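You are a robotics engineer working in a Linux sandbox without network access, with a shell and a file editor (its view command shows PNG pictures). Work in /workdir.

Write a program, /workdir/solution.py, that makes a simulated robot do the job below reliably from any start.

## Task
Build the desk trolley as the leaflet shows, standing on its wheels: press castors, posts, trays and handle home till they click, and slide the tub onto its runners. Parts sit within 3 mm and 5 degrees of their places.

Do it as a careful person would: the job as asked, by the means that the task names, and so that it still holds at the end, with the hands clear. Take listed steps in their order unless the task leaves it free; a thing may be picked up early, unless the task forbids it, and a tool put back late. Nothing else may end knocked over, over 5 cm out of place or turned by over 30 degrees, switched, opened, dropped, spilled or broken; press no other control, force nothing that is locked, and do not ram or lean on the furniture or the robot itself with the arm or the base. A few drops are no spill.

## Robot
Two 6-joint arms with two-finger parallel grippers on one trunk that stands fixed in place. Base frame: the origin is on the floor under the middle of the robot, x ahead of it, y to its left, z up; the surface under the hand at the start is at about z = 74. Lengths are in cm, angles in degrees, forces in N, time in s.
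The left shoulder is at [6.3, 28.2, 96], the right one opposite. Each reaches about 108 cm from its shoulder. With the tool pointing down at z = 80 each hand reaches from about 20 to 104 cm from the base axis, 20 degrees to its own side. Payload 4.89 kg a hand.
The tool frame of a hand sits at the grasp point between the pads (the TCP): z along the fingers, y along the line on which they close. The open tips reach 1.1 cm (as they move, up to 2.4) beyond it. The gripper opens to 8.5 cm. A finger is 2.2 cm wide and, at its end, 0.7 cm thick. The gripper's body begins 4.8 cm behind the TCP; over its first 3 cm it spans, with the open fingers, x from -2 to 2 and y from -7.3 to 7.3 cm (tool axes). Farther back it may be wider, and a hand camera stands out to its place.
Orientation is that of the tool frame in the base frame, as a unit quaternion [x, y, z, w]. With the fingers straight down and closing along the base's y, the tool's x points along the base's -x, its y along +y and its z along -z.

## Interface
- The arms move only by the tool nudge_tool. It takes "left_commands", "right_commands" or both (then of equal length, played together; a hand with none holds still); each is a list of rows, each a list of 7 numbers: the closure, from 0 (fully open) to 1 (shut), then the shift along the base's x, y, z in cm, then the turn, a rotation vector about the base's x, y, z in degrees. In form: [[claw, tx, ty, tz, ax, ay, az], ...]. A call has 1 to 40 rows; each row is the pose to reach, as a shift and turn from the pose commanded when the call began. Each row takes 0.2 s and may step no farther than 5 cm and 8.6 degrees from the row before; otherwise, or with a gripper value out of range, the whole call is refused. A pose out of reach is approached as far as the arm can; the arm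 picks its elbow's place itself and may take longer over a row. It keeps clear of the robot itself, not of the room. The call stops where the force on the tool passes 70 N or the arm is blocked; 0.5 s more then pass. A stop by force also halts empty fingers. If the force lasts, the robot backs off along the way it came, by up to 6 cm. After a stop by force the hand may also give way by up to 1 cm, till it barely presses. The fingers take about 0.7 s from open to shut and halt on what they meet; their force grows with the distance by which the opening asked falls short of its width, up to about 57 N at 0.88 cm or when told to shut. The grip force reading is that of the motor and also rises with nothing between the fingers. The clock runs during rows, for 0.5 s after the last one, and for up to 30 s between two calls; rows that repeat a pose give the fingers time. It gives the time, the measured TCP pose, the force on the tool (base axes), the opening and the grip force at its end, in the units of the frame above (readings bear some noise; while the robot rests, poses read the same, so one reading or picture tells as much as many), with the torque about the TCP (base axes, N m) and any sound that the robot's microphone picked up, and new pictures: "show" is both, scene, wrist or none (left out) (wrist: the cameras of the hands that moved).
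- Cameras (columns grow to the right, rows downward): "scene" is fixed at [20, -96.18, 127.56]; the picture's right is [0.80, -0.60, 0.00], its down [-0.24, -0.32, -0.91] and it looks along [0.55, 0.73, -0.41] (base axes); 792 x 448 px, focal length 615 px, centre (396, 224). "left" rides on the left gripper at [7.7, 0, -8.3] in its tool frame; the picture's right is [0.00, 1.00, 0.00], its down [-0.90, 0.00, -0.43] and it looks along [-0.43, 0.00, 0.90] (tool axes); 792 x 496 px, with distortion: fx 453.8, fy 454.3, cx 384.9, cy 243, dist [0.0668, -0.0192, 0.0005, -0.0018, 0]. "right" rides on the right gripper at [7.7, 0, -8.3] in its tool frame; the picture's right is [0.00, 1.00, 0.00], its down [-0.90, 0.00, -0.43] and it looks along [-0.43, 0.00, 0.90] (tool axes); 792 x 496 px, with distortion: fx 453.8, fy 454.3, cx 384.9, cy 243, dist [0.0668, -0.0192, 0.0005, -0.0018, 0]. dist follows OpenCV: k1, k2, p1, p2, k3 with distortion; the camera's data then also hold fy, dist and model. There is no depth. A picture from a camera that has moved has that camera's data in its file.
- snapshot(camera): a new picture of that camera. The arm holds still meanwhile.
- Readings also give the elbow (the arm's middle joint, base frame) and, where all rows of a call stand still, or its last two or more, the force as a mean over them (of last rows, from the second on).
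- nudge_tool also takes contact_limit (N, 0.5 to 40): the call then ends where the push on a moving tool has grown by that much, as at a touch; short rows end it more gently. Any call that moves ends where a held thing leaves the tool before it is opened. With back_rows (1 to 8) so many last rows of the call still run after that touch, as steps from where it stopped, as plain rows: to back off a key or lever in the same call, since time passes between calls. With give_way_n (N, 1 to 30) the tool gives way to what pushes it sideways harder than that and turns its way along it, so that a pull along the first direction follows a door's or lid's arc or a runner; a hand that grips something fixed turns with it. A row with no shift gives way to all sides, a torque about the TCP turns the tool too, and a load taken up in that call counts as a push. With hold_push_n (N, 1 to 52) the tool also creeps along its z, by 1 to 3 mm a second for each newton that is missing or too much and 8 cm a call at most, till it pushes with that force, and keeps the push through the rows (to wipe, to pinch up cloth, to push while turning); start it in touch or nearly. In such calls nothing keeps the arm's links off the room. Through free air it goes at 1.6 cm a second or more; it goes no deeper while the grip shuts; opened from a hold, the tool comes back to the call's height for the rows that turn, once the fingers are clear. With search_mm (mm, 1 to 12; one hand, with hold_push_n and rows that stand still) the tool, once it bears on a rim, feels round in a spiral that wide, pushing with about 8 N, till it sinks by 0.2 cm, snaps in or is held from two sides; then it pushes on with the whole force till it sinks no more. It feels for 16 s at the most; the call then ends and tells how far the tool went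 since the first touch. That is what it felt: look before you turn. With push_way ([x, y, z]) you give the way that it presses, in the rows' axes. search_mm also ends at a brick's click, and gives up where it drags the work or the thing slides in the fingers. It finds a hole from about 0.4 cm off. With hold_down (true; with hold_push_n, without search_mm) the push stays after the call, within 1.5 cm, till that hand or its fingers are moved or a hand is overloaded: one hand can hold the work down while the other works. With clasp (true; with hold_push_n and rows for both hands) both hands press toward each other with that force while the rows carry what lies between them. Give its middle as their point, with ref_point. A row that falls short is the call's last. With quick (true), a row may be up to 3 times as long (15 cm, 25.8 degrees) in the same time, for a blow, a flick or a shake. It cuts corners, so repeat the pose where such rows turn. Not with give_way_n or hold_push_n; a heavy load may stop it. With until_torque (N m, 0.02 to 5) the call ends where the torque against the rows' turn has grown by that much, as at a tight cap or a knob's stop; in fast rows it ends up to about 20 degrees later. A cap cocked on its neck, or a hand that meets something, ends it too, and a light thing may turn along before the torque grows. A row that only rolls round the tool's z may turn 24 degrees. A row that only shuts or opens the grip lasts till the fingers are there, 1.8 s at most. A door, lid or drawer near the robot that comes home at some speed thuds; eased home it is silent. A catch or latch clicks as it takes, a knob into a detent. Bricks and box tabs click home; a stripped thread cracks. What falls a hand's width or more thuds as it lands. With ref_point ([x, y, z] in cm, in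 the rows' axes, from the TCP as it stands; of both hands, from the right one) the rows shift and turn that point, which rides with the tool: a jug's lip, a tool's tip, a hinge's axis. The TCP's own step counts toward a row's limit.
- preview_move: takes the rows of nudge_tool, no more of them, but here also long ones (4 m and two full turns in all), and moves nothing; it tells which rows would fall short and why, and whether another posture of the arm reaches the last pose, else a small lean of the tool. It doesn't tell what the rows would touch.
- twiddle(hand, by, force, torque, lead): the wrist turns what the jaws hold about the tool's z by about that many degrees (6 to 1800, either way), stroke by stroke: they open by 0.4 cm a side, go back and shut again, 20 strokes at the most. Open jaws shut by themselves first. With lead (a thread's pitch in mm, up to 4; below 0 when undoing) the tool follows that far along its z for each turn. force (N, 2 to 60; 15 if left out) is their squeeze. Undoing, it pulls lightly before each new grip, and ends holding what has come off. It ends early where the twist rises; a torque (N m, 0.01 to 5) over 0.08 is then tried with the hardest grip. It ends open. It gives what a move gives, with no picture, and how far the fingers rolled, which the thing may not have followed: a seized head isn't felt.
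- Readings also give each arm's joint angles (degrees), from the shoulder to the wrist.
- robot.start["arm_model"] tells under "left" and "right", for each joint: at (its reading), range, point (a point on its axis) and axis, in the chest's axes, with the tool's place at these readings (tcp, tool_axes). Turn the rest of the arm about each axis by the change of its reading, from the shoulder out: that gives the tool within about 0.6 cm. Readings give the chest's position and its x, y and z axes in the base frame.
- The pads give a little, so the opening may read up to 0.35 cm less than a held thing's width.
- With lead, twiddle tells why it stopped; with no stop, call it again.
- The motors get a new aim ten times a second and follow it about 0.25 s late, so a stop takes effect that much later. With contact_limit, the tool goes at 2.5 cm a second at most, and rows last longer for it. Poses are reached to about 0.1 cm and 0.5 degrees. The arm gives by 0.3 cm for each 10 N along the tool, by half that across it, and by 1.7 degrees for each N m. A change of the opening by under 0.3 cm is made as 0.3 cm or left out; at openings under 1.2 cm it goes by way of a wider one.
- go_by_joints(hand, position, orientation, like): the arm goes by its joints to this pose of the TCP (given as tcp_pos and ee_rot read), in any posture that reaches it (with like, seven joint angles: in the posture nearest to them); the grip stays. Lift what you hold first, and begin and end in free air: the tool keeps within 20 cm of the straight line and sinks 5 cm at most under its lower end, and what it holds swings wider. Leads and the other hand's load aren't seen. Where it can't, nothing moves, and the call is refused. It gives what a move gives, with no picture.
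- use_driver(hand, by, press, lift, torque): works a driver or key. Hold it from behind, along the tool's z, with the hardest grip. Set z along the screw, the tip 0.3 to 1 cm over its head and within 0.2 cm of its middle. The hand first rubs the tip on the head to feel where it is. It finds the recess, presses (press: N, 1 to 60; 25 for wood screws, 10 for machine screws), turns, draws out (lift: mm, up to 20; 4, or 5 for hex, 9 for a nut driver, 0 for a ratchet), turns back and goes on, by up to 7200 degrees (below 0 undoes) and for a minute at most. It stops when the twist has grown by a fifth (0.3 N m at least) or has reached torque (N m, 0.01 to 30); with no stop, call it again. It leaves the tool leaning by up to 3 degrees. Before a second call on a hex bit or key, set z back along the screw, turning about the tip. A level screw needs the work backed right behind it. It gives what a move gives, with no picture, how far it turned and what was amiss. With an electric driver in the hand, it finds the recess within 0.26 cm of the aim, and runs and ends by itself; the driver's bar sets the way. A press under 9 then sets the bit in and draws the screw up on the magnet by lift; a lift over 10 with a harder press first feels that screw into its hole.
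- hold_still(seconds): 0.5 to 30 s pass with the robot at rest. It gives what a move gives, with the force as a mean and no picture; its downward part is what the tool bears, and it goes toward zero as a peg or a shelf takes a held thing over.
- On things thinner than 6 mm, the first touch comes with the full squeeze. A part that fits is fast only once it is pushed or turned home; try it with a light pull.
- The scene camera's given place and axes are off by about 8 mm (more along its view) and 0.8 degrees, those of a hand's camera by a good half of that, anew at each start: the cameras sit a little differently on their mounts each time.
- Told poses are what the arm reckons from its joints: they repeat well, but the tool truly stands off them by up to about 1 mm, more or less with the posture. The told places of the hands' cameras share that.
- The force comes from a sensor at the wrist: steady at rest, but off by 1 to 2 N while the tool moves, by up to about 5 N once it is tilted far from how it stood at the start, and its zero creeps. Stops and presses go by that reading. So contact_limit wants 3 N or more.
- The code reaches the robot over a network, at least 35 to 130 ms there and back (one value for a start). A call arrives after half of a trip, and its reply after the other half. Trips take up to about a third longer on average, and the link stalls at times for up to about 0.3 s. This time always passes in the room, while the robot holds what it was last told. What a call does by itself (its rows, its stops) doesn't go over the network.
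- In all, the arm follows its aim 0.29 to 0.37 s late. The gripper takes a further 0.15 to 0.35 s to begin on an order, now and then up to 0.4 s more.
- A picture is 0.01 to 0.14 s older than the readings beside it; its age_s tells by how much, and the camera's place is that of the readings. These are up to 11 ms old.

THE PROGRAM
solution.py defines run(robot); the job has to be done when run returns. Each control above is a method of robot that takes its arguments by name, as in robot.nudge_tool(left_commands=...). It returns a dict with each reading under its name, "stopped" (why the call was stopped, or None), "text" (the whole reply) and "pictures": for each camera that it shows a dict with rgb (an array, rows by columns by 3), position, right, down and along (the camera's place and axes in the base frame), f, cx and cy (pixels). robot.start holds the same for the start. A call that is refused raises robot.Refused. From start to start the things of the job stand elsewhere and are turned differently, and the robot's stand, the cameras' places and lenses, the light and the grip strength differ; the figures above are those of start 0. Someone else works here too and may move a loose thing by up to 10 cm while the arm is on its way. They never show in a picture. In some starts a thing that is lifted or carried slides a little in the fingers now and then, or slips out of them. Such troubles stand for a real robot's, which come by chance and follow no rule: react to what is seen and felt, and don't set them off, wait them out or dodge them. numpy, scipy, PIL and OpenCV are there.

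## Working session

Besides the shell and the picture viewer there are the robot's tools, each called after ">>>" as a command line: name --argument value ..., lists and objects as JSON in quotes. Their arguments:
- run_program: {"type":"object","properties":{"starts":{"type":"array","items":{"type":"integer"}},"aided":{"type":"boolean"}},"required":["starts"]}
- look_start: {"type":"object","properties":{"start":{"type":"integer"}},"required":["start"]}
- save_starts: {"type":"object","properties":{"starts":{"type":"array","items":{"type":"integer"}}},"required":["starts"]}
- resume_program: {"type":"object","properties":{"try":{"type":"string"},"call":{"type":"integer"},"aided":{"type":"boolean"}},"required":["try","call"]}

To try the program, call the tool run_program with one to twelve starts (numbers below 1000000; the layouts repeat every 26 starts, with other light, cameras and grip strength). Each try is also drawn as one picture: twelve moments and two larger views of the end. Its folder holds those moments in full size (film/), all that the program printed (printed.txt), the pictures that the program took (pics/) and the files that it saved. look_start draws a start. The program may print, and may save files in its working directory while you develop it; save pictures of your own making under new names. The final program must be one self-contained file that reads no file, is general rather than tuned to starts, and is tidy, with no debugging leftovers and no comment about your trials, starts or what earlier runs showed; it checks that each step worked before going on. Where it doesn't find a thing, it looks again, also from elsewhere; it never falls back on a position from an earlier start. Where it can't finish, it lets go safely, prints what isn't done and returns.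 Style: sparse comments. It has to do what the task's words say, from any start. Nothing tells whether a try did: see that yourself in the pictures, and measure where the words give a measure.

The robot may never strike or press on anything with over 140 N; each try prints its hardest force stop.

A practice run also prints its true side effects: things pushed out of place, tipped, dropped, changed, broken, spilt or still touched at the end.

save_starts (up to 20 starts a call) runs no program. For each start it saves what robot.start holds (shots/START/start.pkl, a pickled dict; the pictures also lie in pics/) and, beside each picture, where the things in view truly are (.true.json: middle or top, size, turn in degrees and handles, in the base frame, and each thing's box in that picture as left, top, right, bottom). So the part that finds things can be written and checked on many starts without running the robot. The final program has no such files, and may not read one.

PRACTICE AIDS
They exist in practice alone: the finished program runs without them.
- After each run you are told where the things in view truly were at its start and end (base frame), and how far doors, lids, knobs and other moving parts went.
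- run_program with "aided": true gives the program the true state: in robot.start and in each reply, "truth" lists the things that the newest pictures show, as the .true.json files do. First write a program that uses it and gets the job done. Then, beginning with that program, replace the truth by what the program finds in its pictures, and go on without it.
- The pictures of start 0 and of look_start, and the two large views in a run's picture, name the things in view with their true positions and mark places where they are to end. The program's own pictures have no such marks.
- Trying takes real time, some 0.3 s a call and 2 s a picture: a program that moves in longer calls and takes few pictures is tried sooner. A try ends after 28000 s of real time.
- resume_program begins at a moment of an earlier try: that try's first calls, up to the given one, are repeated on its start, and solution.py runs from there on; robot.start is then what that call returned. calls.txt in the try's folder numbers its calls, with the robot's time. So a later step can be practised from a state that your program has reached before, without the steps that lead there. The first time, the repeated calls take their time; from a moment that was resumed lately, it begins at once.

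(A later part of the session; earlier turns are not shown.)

View /workdir/tmp/a.png

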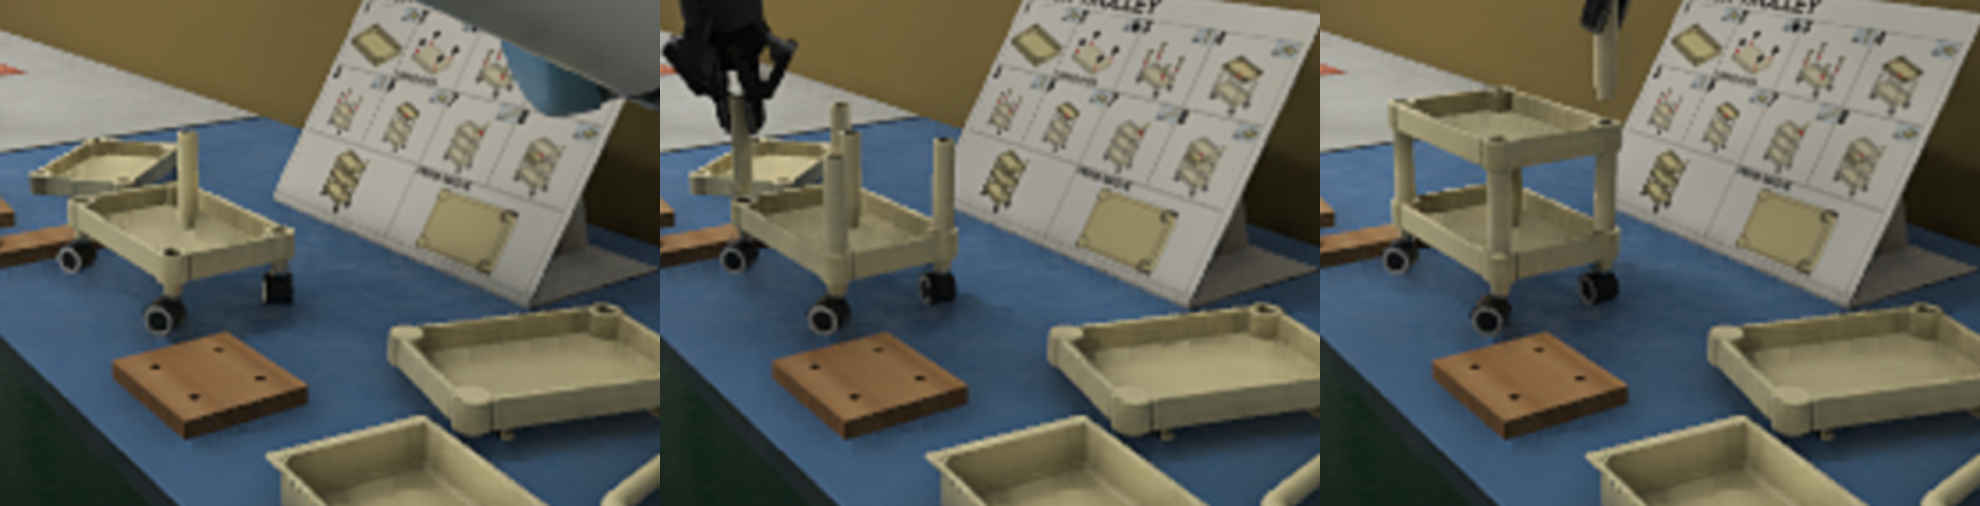

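```bash
cd /workdir; cat src/g_find.py
```

```text
# ---------------------------------------------------------------- finding things

CELL = 0.4
TRUSTED, PLAIN = 0.4, 0.65
PLAN = np.moveaxis(np.mgrid[44:128:CELL, -88:66:CELL], 0, -1)


def cells(P):
    return np.clip(np.rint((P[..., :2] - PLAN[0, 0]) / CELL), 0, np.array(PLAN.shape[:2]) - 1).astype(np.int32)


def share(views, P, colours, ignore=(), known=()):
    """For each point: in how many views it has one of the colours, and in how many it can be judged."""
    points = P.reshape(-1, 3).astype(np.float32)
    hits, seen = np.zeros((2, len(points)), np.float32)
    among = lambda kinds: np.isin(np.arange(HIDDEN + 1), kinds)
    for view in views:
        uv = view.project(points)
        inside = np.nonzero(view.within(uv))[0]
        u, v = np.rint(uv[inside]).astype(int).T
        label = view.shown()[v, u]
        for thing in known:
            outline = view.project(thing.corners(0.2))
            lo, hi = outline.min(0), outline.max(0)
            k = np.nonzero(among(thing.colours)[label] & (u > lo[0]) & (u < hi[0]) & (v > lo[1]) & (v < hi[1]))[0]
            if len(k):
                eye, Q = apply(inv(thing.T), view.eye), apply(inv(thing.T), points[inside[k]])
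                depth = np.where(among(colours)[label[k]], 3, 1)[:, None]
                label[k[thing.crate.hides(eye, eye + depth * (Q - eye), 0.2)]] = HIDDEN
        hits[inside] += among(colours)[label]
        seen[inside] += ~among((HIDDEN, *ignore))[label]
    return hits.reshape(P.shape[:-1]), seen.reshape(P.shape[:-1])


def level(height):
    return np.dstack([PLAN, np.full(PLAN.shape[:2], TABLE + height)])


def solidity(views, P, colours, ignore=(), known=()):
    hits, seen = share(views, P, colours, ignore, known)
    return (hits / (seen + 0.4)) ** 2


def open_table(table, leaflet):
    """The cells of the plan where a loose part can be."""
    x, y = np.moveaxis(PLAN, 2, 0)
    free = (x > table.edge - 0.4) & (x < min(table.edge + 55, 114))
    free &= (y > table.sides[0] + 1) & (y < table.sides[1] - 1)
    depth, side, _ = np.moveaxis(apply(inv(leaflet.T), level(1)), 2, 0)
    return free & ((depth < -0.5) | (np.abs(side) > leaflet.bounds[1][1]))


def disc(radius):
    n = int(radius / CELL)
    kernel = (np.hypot(*np.mgrid[-n:n + 1, -n:n + 1]) * CELL <= radius).astype(np.float32)
    return kernel / kernel.sum()


def peaks(values, least, spacing, most):
    values, found = values.copy(), []
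    while len(found) < most and values.max() > least:
        found.append(PLAN[np.unravel_index(values.argmax(), values.shape)])
        values[np.linalg.norm(PLAN - found[-1], axis=2) < spacing] = 0
    return found


def beyond(size, yaw):
    """For the cells round a turned rectangle: how far outside it they lie."""
    n = int((np.hypot(*size) / 2 + 2.5) / CELL)
    grid = np.moveaxis(np.mgrid[-n:n + 1, -n:n + 1], 0, -1) * CELL
    return (np.abs(grid @ turn(Z, yaw)[:2, :2]) - np.array(size) / 2).max(2)


def find_rectangles(views, size, height, colours, most, known=(), ignore=(BLACK,)):
    """Poses on the table at which a rectangle of that colour stands out from what is around it."""
    hits, seen = share(views, level(height), colours, ignore, known)
    grey = share(views, level(height), (GREY,), known=known)[0]
    inside, around = (2 * hits - seen) / (seen + 0.1), (seen - 2 * (hits + grey)) / (seen + 0.1)
    yaws, scores = np.arange(0, 180, 5), []
    for yaw in yaws:
        out = beyond(size, yaw)
        kernels = [k.astype(np.float32) / k.sum() for k in ((out < 0) & (out > -3.5), (out > 0.3) & (out < 2))]
        scores.append(cv2.filter2D(inside, -1, kernels[0]) + cv2.filter2D(around, -1, kernels[1]))
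    best, way = np.max(scores, 0), np.argmax(scores, 0)
    return [flat(*xy, TABLE, yaws[way[tuple(cells(xy))]]) for xy in peaks(best, 0.75, min(size), most)]


@functools.lru_cache(4096)
def depth_along(shape, up):
    return shape.bounds(across(up).T)[0][2]


def lowest(shape, R):
    return depth_along(shape, tuple(R[2].round(3)))


def resting(shape, T, height=0.0):
    return pose(T[:3, :3], (*T[:2, 3], TABLE + height - lowest(shape, T[:3, :3])))


def best_views(views, thing, most, others=()):
    """The views that show most of the thing, and largest."""
    P = apply(thing.T, thing.core)
    worth = [view.sees(P, others).mean() ** 2 / np.linalg.norm(view.eye - thing.middle) for view in views]
    return [views[k] for k in np.argsort(worth)[::-1][:most] if worth[k] > 0.1 * max(worth)]


def best_fit(views, thing, poses, spread, others=(), most=3):
    """Fits the thing from each of the poses, and gives the fit that agrees best with the views."""
    thing = Thing(thing.name, thing.shape, poses[0], thing.colours)
    views = best_views(views, thing, most, others)
    pivot = (thing.bounds[0] + thing.bounds[1]) / 2
    fits = [Fit(thing.shape, T, spread, thing.colours, pivot=pivot) for T in poses]
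    return max((adjust(views, [fit], COARSE, others=others) for fit in fits if views), key=lambda fit: fit.score,
               default=fits[0])


def bodies(things, but=None):
    """What may hide a thing from a camera."""
    return [thing.body for thing in things if thing is not but and thing.name not in ("table", "leaflet")]


def presence(views, thing, others=()):
    """The share of the thing that has its colour in the views."""
    P = apply(thing.T, thing.core)
    hits = seen = 0
    for view in views:
        u, v = np.rint(view.project(P[view.sees(P, others)])).astype(int).T
        label = view.label[v, u]
        hits, seen = hits + np.maximum(np.isin(label, thing.colours), 0.7 * (label == GREY)).sum(), seen + len(u)
    return hits / (seen + 0.5)


def confirm(views, thing, spread, others=(), plan=COARSE, least=TRUSTED):
    """Fits the thing from where it is thought to be; tells whether it is there."""
    views, before = best_views(views, thing, 4, others), thing.T
    if views:
        fit = refit(views, thing.fit(spread, pivot=np.mean(thing.bounds, 0)), others, plan)
        thing.T = fit.T
        if fit.score > least and presence(views, thing, others) > max(1.05 - fit.score, 0.35):
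            return True
    thing.T = before
    return False


def search(views, thing, points, xy, radius, rotations, heights, most, known, size=0.3):
    """Resting poses near xy that put the thing's points where the views have its colour."""
    middle = points.mean(0)
    half = radius + np.linalg.norm(points - middle, axis=1).max() + 2 * size
    corner = np.array([xy[0] - half, xy[1] - half, TABLE])
    turned = (points - middle) @ rotations.transpose(0, 2, 1)
    lift = np.array([-lowest(thing.shape, R) + R[2] @ middle for R in rotations])
    turned[:, :, 2] += lift[:, None]
    count = np.ceil(np.array([2 * half, 2 * half, turned[:, :, 2].max() + max(heights)]) / size).astype(int) + 2
    voxels = corner + size * np.moveaxis(np.indices(count), 0, -1)
    views = sorted(views, key=lambda view: -view.sees(voxels[::9, ::9, 4].reshape(-1, 3)).mean())[:7]
    solid = gaussian_filter(solidity(views, voxels, thing.colours, (), known), 0.8).ravel()
    steps = np.arange(-int(radius / size), int(radius / size) + 1, 2)
    shifts = np.array(list(itertools.product(steps, steps, np.rint(np.array(heights) / size).astype(int))))
    strides = np.array([count[1] * count[2], count[2], 1])
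    found = []
    for R, up, cells in zip(rotations, lift, np.rint((turned + (half, half, 0)) / size).astype(int) @ strides):
        scores = solid[cells + (shifts @ strides)[:, None]].sum(1)
        found.append((scores.max(), pose(R, (*xy, TABLE + up) + size * shifts[scores.argmax()] - R @ middle)))
    return distinct([T for _, T in sorted(found, key=lambda pair: -pair[0])[:150]], most, np.inf, 28)


LYING = [0.6, 0.6, 0.02, 0.05, 0.05, 4]
UPRIGHT = [0.4, 0.4, 0.02, 0.05, 0.05, 0.01]
LOOSE = [0.6, 0.6, 0.4, 8, 8, 8]
UPSIDE_DOWN = pose(turn(X, 180))
LARGE = {"shelf": (0,), "top": (0, 180), "tub": (0, 90)}


def find_table(views):
    """The table top as far as it is blue, and the leaflet that stands on it."""
    hits, seen = share(views, level(0), (BLUE,), (BLACK,))
    blue = cv2.morphologyEx((hits > 0.6 * seen).astype(np.uint8), cv2.MORPH_OPEN, np.ones((5, 5), np.uint8)) > 0
    if blue.sum() * CELL ** 2 < 1000:
        raise Trouble("the table is not in view")
    edge = np.median(PLAN[blue.argmax(0), 0, 0][blue.any(0)]) - CELL / 2
    right, left = np.percentile(PLAN[blue][:, 1], (0.3, 99.7))
    table = Thing("table", Shape().box((edge, right - 60, TABLE - 8), (edge + 90, left + 60, TABLE), 0), np.eye(4), ())
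    table.edge, table.sides = edge, (right, left)
    covered = (hits <= 0.15 * seen).astype(np.float32)
    inside = (PLAN[..., 0] > edge + 20) & (PLAN[..., 1] > right + 20) & (PLAN[..., 1] < left - 20)
    feet = [(PLAN[-1, 0, 0], 0.0, 0.0)]
    for yaw in range(-24, 25, 2):
        kernel = (beyond((12, 40), yaw) < 0).astype(np.float32)
        full = cv2.filter2D(covered, -1, kernel / kernel.sum(), borderType=cv2.BORDER_REPLICATE)
        spots = PLAN[inside & (full > 0.985)]
        if len(spots):
            feet.append((*spots[spots[:, 0] < spots[:, 0].min() + 0.5].mean(0), yaw))
    x, y, yaw = min(feet)
    T = flat(x, y, TABLE, yaw) @ pose(turn(Y, 28), -6 * X)
    return [table, Thing("leaflet", Shape().box((0, -23, -1), (14, 23, 33), 0), T, (GREY, CREAM, BLACK))]


def tray_poses(tray, T):
    """The ways in which a tray or the tub can lie that have the same outline."""
    ways = [UPSIDE_DOWN] if tray.name == "base" else [flat(0, 0, 0, yaw) for yaw in LARGE[tray.name]]
    return [resting(tray.shape, T @ way) for way in ways]


def find_trays(views, trays, known=(), spread=LYING, most_views=3):
    """Gives each tray the outline that it fits best."""
    spots = find_rectangles(views, (20.9, 13.9), 2.2, (CREAM,), len(trays) + 1, known)
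    others = bodies(known)
    fits = [[best_fit(views, tray, tray_poses(tray, T), spread, others, most_views) for T in spots] for tray in trays]
    for choice in sorted(itertools.permutations(range(len(spots)), len(trays)),
                         key=lambda choice: -sum(row[k].score for row, k in zip(fits, choice)))[:1]:
        return [row[k] for row, k in zip(fits, choice)]
    return []


def find_tub(views, tub, known):
    fits = [best_fit(views, tub, tray_poses(tub, T), LYING, bodies(known))
            for T in find_rectangles(views, (12.6, 12.6), 3.5, (CREAM,), 2, known)]
    return max(fits, key=lambda fit: fit.score, default=None)


BLOCKS = ((20.0, 10.4, 1.8), (11.5, 11.1, 1.6), (15.5, 5.0, 1.8))


def find_block(views, size, known):
    """One of the wooden holders that the small parts came in, as a list."""
    x, y, z = size
    for T in find_rectangles(views, (x, y), z, (WOOD,), 1, known, (BLACK, CREAM)):
        block = Thing("holder", Shape().box((-x / 2, -y / 2, 0), (x / 2, y / 2, z)), T, (WOOD,))
        block.T = best_fit(views, block, [T, T @ flat(0, 0, 0, 90)][:1 + (x < 1.3 * y)], LYING, bodies(known), 5).T
        block.size = size
        return [block]
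    return []


def find_racked_posts(views, rack, known):
    holes = [apply(rack.T, (x, y, BLOCKS[0][2])) for x in (-7.5, -2.5, 2.5, 7.5) for y in (-2.7, 2.7)]
    posts = [Thing("post", post_shape(), pose(None, hole)) for hole in holes]
    posts = [post for post in posts if presence(views, post, bodies(known)) > 0.6]
    return [post for post in posts if confirm(views, post, UPRIGHT, bodies(known + posts, post))]


def spun(axes, step):
    return np.array([turn(Z, yaw) @ R for yaw in range(0, 360, step) for R in axes])


HALF_HANDLE = np.array([(0, 5.7, -0.7), (0, 5.7, 0.2), *LEG, (2.37, 2.8, 4.71), (2.37, 0.9, 4.71)])
SEARCHES = {
    "handle": (np.vstack([HALF_HANDLE, HALF_HANDLE @ MIRROR]),
               spun([turn(X, roll) @ turn(Y, tilt) for tilt in range(-135, 91, 15) for roll in (-14, 0, 14)], 10)),
    "post": (np.arange(-0.7, 8.3, 0.8)[:, None] * Z, spun([turn(Y, tilt) for tilt in (0, 70, 90, 110)], 10))}
PROPPED = spun([np.eye(3)] + [turn(R @ X, tilt) for tilt in (12, 25, 40, 58) for R in spun([np.eye(3)], 45)], 10)


def fit_loose(views, thing, xy, known):
    """The pose of a part that lies near xy, on the table or on something low."""
    points, rotations = SEARCHES.get(thing.name, (thing.core[::3], PROPPED))
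    poses = search(views, thing, points, xy, 3.6, rotations, (0, 0.9, 1.7, 2.6), 5, known)
    return best_fit(views, thing, poses, LOOSE, bodies(known), 4)


def fit_fallen(views, thing, known):
    """A tray or the tub that may have dropped, and come to lie with one side up on something."""
    poses = [shifted(thing.T, -drop * Z) for drop in (0, 1.5, 3)] + [fit_loose(views, thing, thing.middle[:2], known).T]
    fit = best_fit(views, thing, poses, LOOSE, bodies(known), 4)
    for _ in range(2):
        fit = max((refit(views, fit.at(fit.T @ flat(0, 0, 0, yaw)), bodies(known), CLOSE) for yaw in LARGE[thing.name]),
                  key=SCORE)
    return fit


def fit_tumbled(views, base, xy, known):
    """The base, which may have come to lie at any tilt. Its dark wheels tell which face is which."""
    body = base.core[base.core[:, 2] > 0][::2]
    tilts = [[turn(turn(Z, way) @ X, tilt) for way in (0, 45, 90, 135)] for tilt in range(10, 171, 16)]
    poses = [T for axes in tilts for T in search(views, base, body, xy, 9, spun(axes, 10), (0,), 2, known, 0.45)]
    fit = best_fit(views, base, poses, LOOSE, bodies(known), 4)
    over = swung(fit.T, turn(fit.T[:3, 0], 180), apply(fit.T, RIM / 2 * Z))
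    wheels = np.vstack([CORNERS + way - 3.4 * Z for way in (X, Y, Z, -X, -Y, -Z)])
    merit = lambda fit: fit.evidence + 200 * solidity(views, apply(fit.T, wheels), (BLACK,)).mean()
    return max((best_fit(views, base, [T], LOOSE, bodies(known), 4) for T in (fit.T, over)), key=merit)


def cream_spots(views, known, free):
    solid = free * np.maximum.reduce([solidity(views, level(z), (CREAM,), (), known) for z in (0.9, 2.2, 3.6, 6.3)])
    return peaks(cv2.filter2D((solid > 0.4) * solid, -1, disc(6)), 0.015, 8, 3)


def find_slender(views, thing, known, free):
    """The handle, or a post that lies about."""
    fits = []
    for xy in cream_spots(views, known, free):
        fits.append(fit_loose(views, thing, xy, known))
        if fits[-1].score > 0.55:
            break
    return max(fits, key=lambda fit: fit.score, default=None)


def twin_edges(views, floor, size, others):
    """Poses over a floor that have an edge on both sides of their x axis, a post's width apart; the clearest first."""
    grid, near = (np.moveaxis(np.mgrid[-x:x + 0.01:0.1, -y:y + 0.01:0.1], 0, -1) for x, y in (size, (4.5, 4.5)))
    found = []
    for height in (1.0, 2.0, 3.0):
        P = apply(floor, np.dstack([grid, np.full(grid.shape[:2], height)])).reshape(-1, 3)
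        seen = np.reshape([view.sees(P, others) for view in views], (-1, *grid.shape[:2]))
        light = np.log([sample(view.image(None), view.project(P)).mean(1) + 4 for view in views]).reshape(seen.shape)
        slopes = np.stack(np.gradient(light, axis=(1, 2)), -1)
        for yaw in range(0, 180, 4):
            axes = turn(Z, yaw)[:2, :2]
            edge = (np.minimum(np.abs(slopes @ axes[:, 1]) / 0.05, 1) * seen).sum(0) / (seen.sum(0) + 0.7)
            along, aside = np.moveaxis(near @ axes, 2, 0)
            lines = [(np.abs(along) < 4.2) & (np.abs(aside - by) < 0.12) for by in (-1.06, 0, 1.06)]
            left, middle, right = (cv2.filter2D(edge, -1, line / line.sum(), borderType=cv2.BORDER_CONSTANT)
                                   for line in lines)
            merit = np.sqrt(np.abs(left * right)) - 0.7 * middle
            found.append((merit.max(), floor @ flat(*grid.reshape(-1, 2)[merit.argmax()], height, yaw)))
    return distinct([T for _, T in sorted(found, key=lambda pair: -pair[0])], 3, 1.5, 15)


def find_inside(views, post, tray, known):
    """A post that lies in a tray or the tub, whose colour it shares."""
    floor = flat(*tray.T[:2, 3], tray.T[2, 3] + FLOOR * (tray.T[2, 2] > 0), heading(tray.T[:3, 0]))
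    others, size = bodies(known), tray.bounds[1][:2] - 1.2
    views = best_views(views, Thing("floor", Shape().box((*-size, 1), (*size, 2)), floor), 4, others)
    fit = Fit(post.shape, floor, LOOSE, pivot=np.mean(post.bounds, 0))
    fits = [refit(views, fit.at(T @ flat(0, 0, 0, end) @ pose(turn(Y, 90), -fit.pivot[2] * X)), others, CLOSE)
            for T in (twin_edges(views, floor, size, others) if views else ()) for end in (0, 180)]
    clear = lambda fit: min(thing.distance(apply(fit.T, post.core)).min() for thing in known) > 0.4
    return max((fit for fit in fits if fit.score > 0.7 and clear(fit)), key=SCORE, default=None)


def find_in_socket(views, post, seat, known):
    """A post that stands or leans in a socket that should be empty."""
    if min(thing.distance(apply(seat, [4 * Z]))[0] for thing in known) > 1:
        fit = best_fit(views, post, [seat] + [seat @ pose(R) for R in spun([turn(Y, 18)], 45)], LOOSE, bodies(known), 4)
        post.T = fit.T
        return fit if presence(views, post, bodies(known)) > 0.85 else None


DARK, LIGHT, STEEL = range(3)
AGREEMENT = np.array([[-0.5, -1.0, -0.7, -1.0, 1.0, -0.3, 0.0],
                      [0.3, -0.7, 0.5, 0.0, -1.0, 1.0, 0.0],
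                      [0.7, -0.6, 0.4, 0.0, -1.0, 1.0, 0.0]], np.float32)


def castor_skin():
    """Points on a castor, with their normals (none on the stem), colours and weights."""
    rows = [(z * Z, 0 * Z, STEEL, 2.0) for z in (-0.9, -0.6, -0.3, 0.15)]
    rows += [(z * Z, 0 * Z, DARK, 2.0) for z in (0.6, 0.9)]
    for side, k in itertools.product((Y, -Y), range(12)):
        out = turn(Y, 30 * k) @ X
        rows += [(AXLE + 1.33 * side + 1.19 * out, side, LIGHT, 1.5), (AXLE + side + 1.45 * out, out, DARK, 1.0)]
    return [np.array(column) for column in zip(*rows)]


SKIN = castor_skin()
CASTOR_RESTS = spun([turn(Y, tilt) for tilt in (52.3, 0, -85)] + [turn(X, tilt) for tilt in (-90, -66, 66, 90)], 10)


def castor_at(R, centre):
    return pose(R, centre - R @ AXLE)


def castor_likeness(views, rotations, centres, others):
    """For each rotation at each wheel centre: how well a castor's dark and light parts agree with the views."""
    points, normals, kinds, weights = SKIN
    out, N = (k @ rotations.transpose(0, 2, 1) for k in (points - AXLE, normals))
    middle = centres.mean(0, keepdims=True)
    total, count = np.zeros((len(rotations), len(centres))), np.full(len(centres), 0.5)
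    for view in views:
        toward = unit(view.eye - middle[0])
        clear = (out @ toward > 0) | (np.linalg.norm(np.cross(out, toward), axis=2) > 1.8)
        facing = (weights * np.where(normals.any(1), np.clip(1.3 * N @ toward - 0.2, 0, 1), clear)).astype(np.float32)
        seen = np.nonzero(view.sees(centres + 1.5 * toward, others))[0]
        worth = np.pad(AGREEMENT[:, view.shown()], ((0, 0), (200, 200), (200, 200)))
        pixels = lambda uv: np.rint(uv).astype(int) @ (1, worth.shape[2])
        offsets = pixels((view.project(middle + out.reshape(-1, 3)) - view.project(middle)).clip(-199, 199))
        at = pixels(view.project(centres[seen]).clip(0, view.size - 1) + 200)
        for k, (offset, weight) in enumerate(zip(offsets.reshape(facing.shape) + kinds * worth[0].size, facing)):
            total[k, seen] += weight[weight > 0] @ worth.ravel()[offset[weight > 0, None] + at]
        count[seen] += 1
    heights = np.array([R[2] @ AXLE - lowest(castor_shape(), R) for R in rotations])
    return total / count / 25 - 3 * np.maximum(TABLE + heights[:, None] - 0.2 - centres[:, 2], 0)


def sharing_wheel(T):
    """The ways in which a castor can rest with its wheel just so."""
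    rivals = [castor_at(align(R[:, 1], np.sign(along) * T[:3, 1]) @ R, apply(T, AXLE))
              for R, along in zip(CASTOR_RESTS, CASTOR_RESTS[:, :, 1] @ T[:3, 1]) if abs(along) > 0.985]
    return np.array(distinct([T] + rivals, np.inf, np.inf, 7))


def ground(xy, others):
    """The top of what lies low on the table at xy."""
    column = np.array([(*xy, TABLE + z) for z in np.arange(0, 3.8, 0.2)])
    return max([TABLE] + [P[2] for shape, T in others for P in column[shape.distance(apply(inv(T), column)) < 0]])


def fit_castor(views, xy, free, others, taken):
    """The castor that lies or stands near xy, clear of those taken."""
    high = max(TABLE + 2.5, ground(xy, others) + 2)
    castor = Thing("castor", castor_shape(), castor_at(np.eye(3), np.array([*xy, high])), (BLACK, GREY))
    views = best_views(views, castor, 5, others)
    steps = np.arange(-1.75, 1.8, 0.25)
    centres = np.array(list(itertools.product(steps, steps, np.arange(1.35, 4.4, 0.3)))) + (*xy, TABLE)
    hits = sum(share(views, centres + 0.7 * way, castor.colours)[0] for way in (X, Y, Z, -X, -Y, -Z))
    hits *= free[tuple(cells(centres).T)]
    for other in taken:
        hits[other.distance(centres) < 0.9] = 0
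    if not hits.any():
        return None
    centres = centres[np.argsort(-hits)[:min(800, (hits >= 0.7 * hits.max()).sum())]]
    scores = castor_likeness(views, CASTOR_RESTS, centres, others)
    best = np.argsort(-scores.max(1))[:80]
    chosen = distinct([castor_at(CASTOR_RESTS[k], centres[scores[k].argmax()]) for k in best], 5, np.inf, 25)
    fit = castor.fit([0.4, 0.4, 0.2, 6, 6, 8], pivot=AXLE)
    tried = lambda T, plan: adjust(views, [fit.at(T)], plan, others=others)
    likeness = lambda T: castor_likeness(views, T[None, :3, :3], apply(T, [AXLE]), others).item()
    merit = lambda fit: fit.evidence + 40 * likeness(fit.T) - 12 * (fit.T[2, 0] > 0.9)
    best = max((tried(T, plan) for T in chosen for plan in (COARSE[2:], CLOSE)), key=merit)
    rivals = sharing_wheel(best.T)
    scores = castor_likeness(views, rivals[:, :3, :3], apply(best.T, [AXLE]), others)[:, 0]
    best = max([best] + [tried(T, FINE) for T in rivals[np.argsort(-scores)[:8]]], key=merit)
    twin = best.T @ swung(np.eye(4), turn(AXLE + 0.3 * Z, 180), AXLE)
    return max((refit(views, fit.at(T), others, COARSE[2:]) for T in (best.T, twin)), key=merit)


def dark_spots(views, known, free, most):
    solid = [solidity(views, level(z), (BLACK,), (GREY,), known) for z in (1.6, 3.3, 4.3)]
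    return peaks(free * np.maximum.reduce([cv2.filter2D(k, -1, disc(1.3)) for k in solid]), 0.2, 2.2, most)


def find_castors(views, known, free, most):
    taken = [thing for thing in known if thing.name in ("castor", "wheel")]
    found, doubtful = [], []
    clear = lambda xy, gap: all(math.dist(xy[:2], other.middle[:2]) > gap for other in found)
    for xy in dark_spots(views, known, free, most + 4):
        if len(found) < most and clear(xy, 1.8):
            fit = fit_castor(views, xy, free, bodies(known + found), taken + found)
            if fit and fit.score > TRUSTED:
                (found if fit.score > 0.6 else doubtful).append(Thing("castor", castor_shape(), fit.T, fit.colours))
    for castor in doubtful:
        if len(found) < most and clear(castor.middle, 2.4):
            found.append(castor)
    return found
```

```bash
cd /workdir; cat dev/rec.py dev/r.sh dev/b.sh tmp/r470.py; cat src/b_shape.py; grep -n "def room_for" -A14 src/*.py
```

```text
import pickle, time, traceback
MAXCALL=MAXSTEP=1e9; WATCH=(); VERBOSE=JOINTS=0; SEEN=set(); PICS=[]; LOG=open('log.txt','w'); CALLS=[0]; BIN=open('pics.bin','wb')
def P4(T): return '(%.2f %.2f %.2f y%.1f t%.1f)'%(*T[:3,3],heading(T[:3,0]),angle(T[:3,2],Z))
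def log(*a): print(f'[{CALLS[0]} p{len(PICS)} {time.process_time():.0f}s]',*a,file=LOG,flush=True)
class Done(BaseException): pass
T0=time.time()
class Spy:
    def __init__(s,r): s.r=r; s.start=r.start; s.Refused=r.Refused
    def __getattr__(s,k):
        f=getattr(s.r,k)
        def g(**kw):
            if CALLS[0]>=MAXCALL: raise Done
            CALLS[0]+=1; r=f(**kw); s.last=r
            if VERBOSE and k!='snapshot': log(k,{a:(len(v),np.round(v[-1],1).tolist()) if 'comm' in a else v for a,v in kw.items()},r['text'][:VERBOSE].replace('\n',' | '))
            for h,sd in (('left',1),('right',-1)):
                if h+'_commands' in kw:
                    qr=np.delete(np.array(r[h+'_joint angles']),2); qm=joints(sd,[pose(Rotation.from_quat(r[h+'_ee_rot']).as_matrix(),r[h+'_tcp_pos'])])[0]
                    if np.abs(qr-qm).max()>6 or JOINTS: log('   JOINTS',h,qr.round(0),'model',qm.round(0),np.round(r[h+'_tcp_pos'],1),len(kw[h+'_commands']),'t',r['t'],r['text'].split('\n')[0][:150]*(not r['text'].startswith('t:')))
            if r.get('stopped'): h='left' if 'left_commands' in kw else 'right'; log('   STOP',r['stopped'].replace('stopped in ','').replace('the force on the tool changed by as much as was asked','touch')[:31],r[h+'_tcp_pos'],r[h+'_ft_force'])
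            for l in r['text'].split('\n'):
                if 'out of reach' in l: h='left' if 'left_commands' in kw else 'right'; log('   TEXT',l.replace('out of reach, approached as far as the arm can','')[:200],r[h+'_tcp_pos'],r[h+'_joint angles'])
            for l in r['text'].split('\n'):
                if l.startswith('heard'): log('  ',l)
            return r
        return g
_look=Mover.look
def look(self,arm):
    v=_look(self,arm); p=dict(self.robot.last['pictures'][arm.name]); b=cv2.imencode('.png',p['rgb'],[cv2.IMWRITE_PNG_COMPRESSION,1])[1]; p['rgb']=(BIN.tell(),b.size); BIN.write(b.tobytes()); BIN.flush()
    v.n=len(PICS)
    if WATCH:
        tr=self.robot.last.get('truth') or []
        log('     truth',arm.name,[(t['name'][:12],t.get('centre'),t.get('yaw'),t.get('tilt')) for t in tr if any(w in t['name'] for w in WATCH)])
    PICS.append(dict(pic=p,cam=arm.name,T={a.name:a.T for a in self.arms},w={a.name:a.width for a in self.arms},err=arm.camera.error,off=arm.camera.offset,cast=arm.camera.cast,things=[(t.name,t.T) for t in self.things],wanted=dict(self.wanted),call=CALLS[0],fits=[])); return v
Mover.look=look
_adjust=adjust
def adjust(views,fits,*a,**k):
    r=_adjust(views,fits,*a,**k); LAST[:]=[views,fits]; return r
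LAST=[[],[]]
_refit=refit; _register=register
def refit(views,*a,**k):
    r=_refit(views,*a,**k); LAST[:]=[views,[r]]; return r
def register(views,*a,**k):
    r=_register(views,*a,**k); LAST[:]=[views,r]; return r
def keep():
    for v in LAST[0]: PICS[v.n]['fits']+=[(f.shape.__dict__,f.T,f.score) for f in LAST[1]]
    return 'pics',[v.n for v in LAST[0]],'scores',[round(float(f.score),2) for f in LAST[1]]
def show(x):
    if isinstance(x,Arm): return x.name
    if isinstance(x,Thing): return x.name+(P4(x.T) if x.T is not None else '')
    if isinstance(x,np.ndarray): return P4(x) if x.shape==(4,4) else str(x.round(2)) if x.size<5 else ''
    if isinstance(x,Grasp): return f'G(w{x.width:.1f} o{x.opening} c{x.cost:.2f})'
    if isinstance(x,Plan): return f'Plan({x.cost:.2f} {x.arm.name} {show(x.grasp)})'
    if isinstance(x,(str,int,bool,float,type(None),np.bool_)): return str(x)
    return ''
def traced(name,after=None,before=True):
    f=getattr(Builder,name)
    def g(self,*a,**k):
        if before: log(name,*map(show,a))
        try: r=f(self,*a,**k)
        except Trouble as t:
            if not getattr(t,'told',0): t.told=1; log('!!',name,t,*(keep() if LAST else ()))
            raise
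        if after: log('  ',name,'->',*after(self,r,*a))
        return r
    setattr(Builder,name,g)
for n in 'mount_castor mount_post mount_tray mount_handle mount_tub hang_tub push_tub turn_over carry_base move_trolley coax rub clear_way drag make_room clear_away recover put_aside hand_over free_base steady draw_out poke set_down fetch persist'.split(): traced(n,before=n not in('fetch','persist'))
traced('take_stock',lambda s,r,*a:[show(t) for t in s.things[2:] if t.name!='holder' and not (t.name=='post' and t.T[2,2]>0.99)]+[len(s.holders),len(s.parts('post'))],False)
traced('steady',lambda s,r,*a:[show(s.trolley),*keep()],False)
traced('examine',lambda s,r,t:[show(t),*keep()],False)
traced('approach',lambda s,r,arm,t,g,sp:[arm.name,show(t),show(g),'tool',P4(arm.T),*keep()],False)
traced('close',lambda s,r,arm,*a:[arm.width],False)
traced('measure',lambda s,r,arm,*a:[show(arm.load),show(s.trolley),'hold',np.round(arm.hold[:3,3],2),'swing %.1f'%arm.swing if arm.grasp.swings else '',*keep()],False)
traced('seen_hold',lambda s,r,arm:[P4(arm.T@r),P4(inv(arm.hold)@r),np.round(turn_vector(r[:3,:3]@arm.hold[:3,:3].T),2),*keep()],False)
traced('enter',lambda s,r,*a:[r],False)
traced('leaning_posts',lambda s,r:[*[(apply(inv(LAST[1][0].T)@f.T,POST*Z)-c-(s.deck[2,3]+RIM+POST)*Z).round(2) for c,f in zip(CORNERS,LAST[1][1:])],len(r),show(s.trolley),*keep()],False)
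traced('bear_on',lambda s,r,arm,f:[P4(arm.T),(arm.force-s.unloaded).round(1)],False)
traced('lay_in',lambda s,r,*a:[P4(inv(s.trolley.T@r[1])@r[0].T),*keep()],False)
traced('locate_tub',lambda s,r,*a:[P4(inv(s.trolley.T@TUB_HOME)@s.tub.T),show(s.trolley),*keep()],False)
traced('locate_trolley',lambda s,r,*a:[show(s.trolley),*keep()],False)
traced('insert',lambda s,r,arm,*a:[(arm.T[:3,3]-r[:3,3]).round(2),(arm.force-s.unloaded).round(1),'tool',P4(arm.T)],False)
_follow=Builder.follow
def follow(self,arm,poses,**k):
    r=_follow(self,arm,poses,**k)
    if k.get('contact_limit')==20: log('   dip',(arm.T[:3,3]-poses[-1][:3,3]+(0,0,.3 if arm.load.name=='post' else .65)).round(2),(arm.force-self.unloaded).round(1))
    return r
Builder.follow=follow
_relax=Builder.relax
def relax(self,arm):
    log('   relax',P4(arm.T),(arm.force-getattr(self,'unloaded',0)).round(1),self.snapped); _relax(self,arm)
Builder.relax=relax
_travel=Builder.travel
def travel(self,arm,goal,*a):
    A=arm.aim
    try: _travel(self,arm,goal,*a)
    except Trouble: log('   travel',arm.name,P4(A),'->',P4(goal),self.clearance(arm,[A,goal]).round(2),'other',P4(self.other(arm).T)); STATES['t%d'%CALLS[0]]=dump(self),goal; raise
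    if apart(arm.T,goal)[0]>0.3 or apart(arm.T,goal)[1]>1.5: log('   SHORT',arm.name,P4(A),'->',P4(goal),'at',P4(arm.T),'other',P4(self.other(arm).T))
Builder.travel=travel
STATES={}; STEP=[0]; RESUME=None
def dump(s):
    return dict(bare=dict(s.without_posts.__dict__),offs=[a.camera.offset for a in s.arms],more=dict(wheel_seats=list(s.wheel_seats),tub_off=s.tub_off,rolled=s.rolled),grasps=[a.grasp and a.grasp.__dict__.copy() for a in s.arms],step=STEP[0],wanted=dict(s.wanted),things=[{k:(dict(v.__dict__) if k=='shape' else v) for k,v in t.__dict__.items() if k!='crate'} for t in s.things],
                arms=[(a.camera.error,a.camera.cast,a.claw,a.T,a.width) for a in s.arms])
def restore(s,d):
    s.wanted=dict(d['wanted']); s.things=[]
    for t in d['things']:
        sh=Shape(); sh.__dict__.update(t['shape']); sh.tubes=[k if len(k)==6 else (*k,np.zeros(3)) for k in sh.tubes]; th=Thing(t['name'],sh); th.__dict__.update({k:v for k,v in t.items() if k!='shape'}); s.things.append(th)
        if th.name in SHAPES: th.reshape(SHAPES[th.name])
    s.table,s.leaflet,s.trolley=s.things[:3]; s.holders=s.parts('holder'); s.__dict__.update(d.get('more',{})); s.tub=(s.parts('hanging tub') or [None])[0]
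    s.foot_holds=[g for c in CORNERS for g in foot_grasps(pose(None,c+RIM*Z)) if s.trolley.shape.distance((c+(RIM+4)*Z)[None])[0]<0]
    if 'bare' in d: s.without_posts=Shape(); s.without_posts.__dict__.update(d['bare'])
    for a,o in zip(s.arms,d.get('offs',[])): a.camera.offset=o
    for a,g in zip(s.arms,d.get('grasps',[])): a.grasp=g and Grasp(g['T'],g['width'],g['opening'])
    for a,(e,c,claw,T,w) in zip(s.arms,d['arms']): a.camera.error,a.camera.cast,a.claw,a.T,a.aim,a.width=e,c,claw,T,T,w
_persist=Builder.persist; _calibrate=Builder.calibrate; SKIP=[0]
def persist(self,step,*a):
    if step==self.calibrate: return _persist(self,step)
    STEP[0]+=1
    if STEP[0]<SKIP[0]: return
    STATES[CALLS[0]]=dump(self); log('== step',STEP[0],'wall %.0f'%(time.time()-T0))
    if STEP[0]>MAXSTEP: raise Done
    return _persist(self,step,*a)
def calibrate(self):
    if not RESUME: return _calibrate(self)
    d=pickle.load(open(f'/workdir/runs/{RESUME[0]}/states.pkl','rb'))[RESUME[1]]; restore(self,d); self.scatter=3.0; self.calibrated=True; SKIP[0]=min(d['step'],17); self.wanted['tub']=1; CALLS[0]=RESUME[1]
Builder.persist=persist; Builder.calibrate=calibrate
_run=run
def run(robot):
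    if 'left_tcp_pos' not in robot.start: robot.start=robot.hold_still(seconds=0.5)
    try: _run(Spy(robot))
    except Done: pass
    except Exception: log(traceback.format_exc()); print(traceback.format_exc()[-600:])
    finally: log('end'); pickle.dump(PICS,open('pics.pkl','wb')); pickle.dump(STATES,open('states.pkl','wb'))
traced('find_in_hand',lambda s,r,arm:[P4(r),'was',show(s.trolley),*keep()],False)
#!/bin/bash
# build for resume: r.sh RUN CALL ['python statements']
cd /workdir; echo "RESUME=('$(basename runs/$1*)',$2); $3" > /tmp/res.py; dev/b.sh dev/rec.py /tmp/res.py
#!/bin/bash
# dev build: all of src plus the given extra files
cd /workdir; python3 - "$@" <<'PY'
import sys,glob
parts=[open(f).read().strip('\n') for f in sorted(glob.glob('src/[a-z]_*.py'))+sys.argv[1:]]
open('solution.py','w').write('\n\n\n'.join(parts)+'\n')
PY
python3 -m py_compile solution.py && rm -rf __pycache__
import sys; sys.path.insert(0,'/workdir/tmp')
from dv import *
load_src('abcdefghij',globals())
def P4(T): return '(%.2f %.2f %.2f y%.1f t%.1f)'%(*T[:3,3],heading(T[:3,0]),angle(T[:3,2],Z))
RUN='/workdir/runs/102_start470/pics/'
cams={h:Camera() for h in HANDS}
def V(n,w=8.5):
    f=glob.glob(RUN+'%03d_*.png'%n)[0]; p=json.load(open(f[:-4]+'.json')); p['rgb']=cv2.imread(f)[...,::-1].copy(); h=f[:-4].split('_')[-1]
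    T=told_pose(p)@inv(LENS)
    return View(p,cams[h],[(hand_shape(w,False),T)])
def calib():
    s=Builder.__new__(Builder); s.left,s.right=s.arms=[Arm(h) for h in HANDS]
    for a in s.arms: a.camera=cams[a.name]
    s.trolley=Thing('base',tray_shape('base'))
    trays=[s.trolley,new_part('shelf'),new_part('top')]
    wide=[V(n) for n in (4,6,8,11,13,15,19,22,24,26,29,31)]
    found=find_trays(wide,trays,(),[0.6,0.6,0.8,0.05,0.05,4],1)
    for t,f in zip(trays,found): t.T=resting(t.shape,f.T); print(t.name,P4(t.T),f.score)
    close=[V(n) for n in (34,36,39,41,43,46,50,52,55,57,59,62,64)]
    s.align_cameras(trays,wide,close)
    for t in trays: print(t.name,P4(t.T))
    for h,c in cams.items(): print(h,c.error[:3,3],turn_vector(c.error[:3,:3]),c.offset)
    pickle.dump({h:c.__dict__ for h,c in cams.items()},open('c470.pkl','wb'))
def trolley_shape():
    sh=Shape().add(tray_shape('base'),np.zeros(3))
    for c in CORNERS:
        seat=flat(*c[:2],-STUB,0)@UPSIDE_DOWN
        sh.add(SWIVEL,seat[:3,3]-SWIVEL.rods[0][1])
        for t in (0,1): sh.add(SHAPES['post'],(*c[:2],t*TIER+RIM))
    sh.add(SHAPES['shelf'],(0,0,TIER))
    return sh
if __name__=='__main__': calib()

# ---------------------------------------------------------------- shapes

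def portions(counts):
    """For items cut into so many pieces: each piece's item, and its middle from 0 to 1."""
    counts = counts.astype(int)
    k = np.repeat(np.arange(len(counts)), counts)
    return k, ((np.arange(len(k)) - (np.cumsum(counts) - counts)[k] + 0.5) / counts[k])[:, None]


class Shape:
    """A union of boxes and rods, with the edges that a camera sees of it."""

    def __init__(self):
        self.boxes, self.rods, self.lines, self.rings, self.tubes = [], [], [], [], []

    def box(self, lo, hi, edges=1.0):
        lo, hi = np.minimum(lo, hi).astype(float), np.maximum(lo, hi).astype(float)
        self.boxes.append(((lo + hi) / 2, (hi - lo) / 2))
        corners = np.array(list(itertools.product(*zip(lo, hi))))
        if edges:
            for i, j in itertools.combinations(range(8), 2):
                if i ^ j in (1, 2, 4):
                    self.line(corners[i], corners[j], edges)
        return self

    def rod(self, a, b, r, edges=1.0, caps=(1.0, 1.0), r_end=None):
        a, b = np.array(a, float), np.array(b, float)
        r_end = r if r_end is None else r_end
        self.rods.append((a, b, min(r, r_end)))
        if edges:
            self.tubes.append((a, b, r, r_end, edges, np.zeros(3)))
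        for centre, radius, weight in ((a, r, caps[0]), (b, r_end, caps[1])):
            if weight:
                self.ring(centre, b - a, radius, weight)
        return self

    def rounded(self, a, b, inward, r, weight=1.0, crease=0.2):
        """An edge from a to b that is rounded off; inward is the sum of its faces' inward normals."""
        self.tubes.append((a + r * inward, b + r * inward, r, r, weight, inward))
        return self.line(a + 0.3 * r * inward, b + 0.3 * r * inward, crease) if crease else self

    def line(self, a, b, weight=1.0):
        self.lines.append((np.array(a, float), np.array(b, float), weight))
        return self

    def ring(self, centre, axis, r, weight=1.0):
        self.rings.append((np.array(centre, float), across(axis), r, weight))
        return self

    def add(self, other, by):
        self.boxes += [(centre + by, half) for centre, half in other.boxes]
        self.rings += [(centre + by, *rest) for centre, *rest in other.rings]
        for kind in ("rods", "lines", "tubes"):
            getattr(self, kind).extend((a + by, b + by, *rest) for a, b, *rest in getattr(other, kind))
        return self

    def bounds(self, R=np.eye(3)):
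        ends = [R @ centre + k * np.abs(R) @ half for centre, half in self.boxes for k in (-1, 1)]
        for a, b, r in self.rods:
            ends += [R @ p + k * r * np.sqrt(1.0001 - (R @ unit(b - a)) ** 2) for p in (a, b) for k in (-1, 1)]
        return np.min(ends, 0), np.max(ends, 0)

    def middle(self):
        return np.mean(self.bounds(), 0)

    def balls(self, least=0.3):
        """Rows of x, y, z, radius that together fill the shape."""
        found = []
        for centre, half in self.boxes:
            r = max(half.min(), least)
            inner = np.maximum(half - r, 0)
            grid = [np.linspace(-h, h, 1 + int(np.ceil(1.3 * h / r))) for h in inner]
            found += [(*(centre + p), r) for p in itertools.product(*grid)]
        for a, b, r in self.rods:
            length = np.linalg.norm(b - a)
            inner = max(length / 2 - 0.7 * r, 0)
            found += [(*((a + b) / 2 + t * unit(b - a)), r)
                      for t in np.linspace(-inner, inner, 1 + int(np.ceil(2 * inner / r)))]
        return np.array(found)

    def edges(self, eye, step):
        """Points, tangents and weights of the edges that are in sight from eye."""
        found = []
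        lines = [np.array(k) for k in zip(*self.lines)] or [np.zeros((0, 3)), np.zeros((0, 3)), np.zeros(0)]
        if self.tubes:
            a, b, ra, rb, weight, inward = (np.array(k) for k in zip(*self.tubes))
            axis = unit(b - a)
            up = ((eye - a) * axis).sum(1)
            off = eye - a - axis * up[:, None]
            radius = ra + (rb - ra) * up / np.linalg.norm(b - a, axis=1)
            cos = (radius / (np.linalg.norm(off, axis=1) + 1e-9))[:, None]
            for side in (-1, 1):
                n = unit(off) * cos + side * np.cross(axis, unit(off)) * np.sqrt(np.maximum(1 - cos * cos, 0))
                new = a + ra[:, None] * n, b + rb[:, None] * n, weight
                outside = (np.abs(cos[:, 0]) < 0.95) & (((n + 0.47 * inward) * inward).sum(1) <= 0)
                lines = [np.concatenate([old, k[outside]]) for old, k in zip(lines, new)]
        a, b, weight = lines
        k, t = portions(np.maximum(1, np.linalg.norm(b - a, axis=1) / step))
        found.append((a[k] + (b - a)[k] * t, unit(b - a)[k], weight[k]))
        if self.rings:
            centre, R, r, weight = (np.array(k) for k in zip(*self.rings))
            k, t = portions(np.maximum(14, 2 * np.pi * r / step))
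            cos, sin = np.cos(2 * np.pi * t), np.sin(2 * np.pi * t)
            found.append((centre[k] + r[k, None] * (cos * R[k, :, 0] + sin * R[k, :, 1]),
                          cos * R[k, :, 1] - sin * R[k, :, 0], weight[k]))
        P, along, weight = (np.concatenate(k) for k in zip(*found))
        seen = ~self.hides(eye, P + 0.04 * unit(eye - P), -0.02)
        return P[seen], along[seen], weight[seen]

    def hides(self, eye, P, grow=0.0):
        """Whether the shape lies between eye and each point."""
        D = np.ascontiguousarray((P - eye).T) + 1e-9
        hit = np.zeros(len(P), bool)
        for centre, half in self.boxes:
            t0, t1 = (centre - half - grow - eye)[:, None] / D, (centre + half + grow - eye)[:, None] / D
            enter, leave = np.minimum(t0, t1).max(0), np.maximum(t0, t1).min(0)
            hit |= (enter < leave) & (enter < 1) & (leave > 0)
        squares = (D * D).sum(0)
        for a, b, r in self.rods:
            length, o = math.dist(a, b), eye - a
            axis = (b - a) / length
            da, oa = axis @ D + 1e-12, o @ axis
            A, B = squares - da * da + 1e-9, o @ D - oa * da
            disc = B * B - A * (o @ o - oa * oa - (r + grow) ** 2)
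            near = np.nonzero(disc > 0)[0]
            if len(near):
                A, B, da, root = A[near], B[near], da[near], np.sqrt(disc[near])
                t0, t1 = (-grow - oa) / da, (length + grow - oa) / da
                enter = np.maximum((-B - root) / A, np.minimum(t0, t1))
                leave = np.minimum((-B + root) / A, np.maximum(t0, t1))
                hit[near] |= (enter < leave) & (enter < 1) & (leave > 0)
        return hit

    def distance(self, P):
        """Signed distance of each point from the shape."""
        best = np.full(len(P), np.inf)
        parts = [np.abs(P - centre) - half for centre, half in self.boxes]
        for a, b, r in self.rods:
            length, axis = np.linalg.norm(b - a), unit(b - a)
            h = (P - a) @ axis
            radial = np.linalg.norm(P - a - h[:, None] * axis, axis=1)
            parts.append(np.column_stack([radial - r, np.abs(h - length / 2) - length / 2]))
        for q in parts:
            best = np.minimum(best, np.linalg.norm(np.maximum(q, 0), axis=1) + np.minimum(q.max(1), 0))
        return best

src/f_robot.py:44:def room_for(thing, poses, things, care=3.0):
src/f_robot.py-45-    others = [other for other in things if other is not thing]
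src/f_robot.py-46-    return nearest(carried(thing.balls, np.asarray(poses)), thing.balls[:, 3], others, care)
src/f_robot.py-47-
src/f_robot.py-48-
src/f_robot.py-49-class Arm:
src/f_robot.py-50-    def __init__(self, name):
src/f_robot.py-51-        self.name, self.side = name, 1 if name == "left" else -1
src/f_robot.py-52-        self.camera = Camera()
src/f_robot.py-53-        self.claw, self.aim, self.short = 0.0, None, False
src/f_robot.py-54-        self.grasp = self.load = self.hold = self.lay = None
src/f_robot.py-55-        self.held_width = self.swing = 0.0
src/f_robot.py-56-
src/f_robot.py-57-    def read(self, reply):
src/f_robot.py-58-        get = lambda key: reply[self.name + "_" + key]
```

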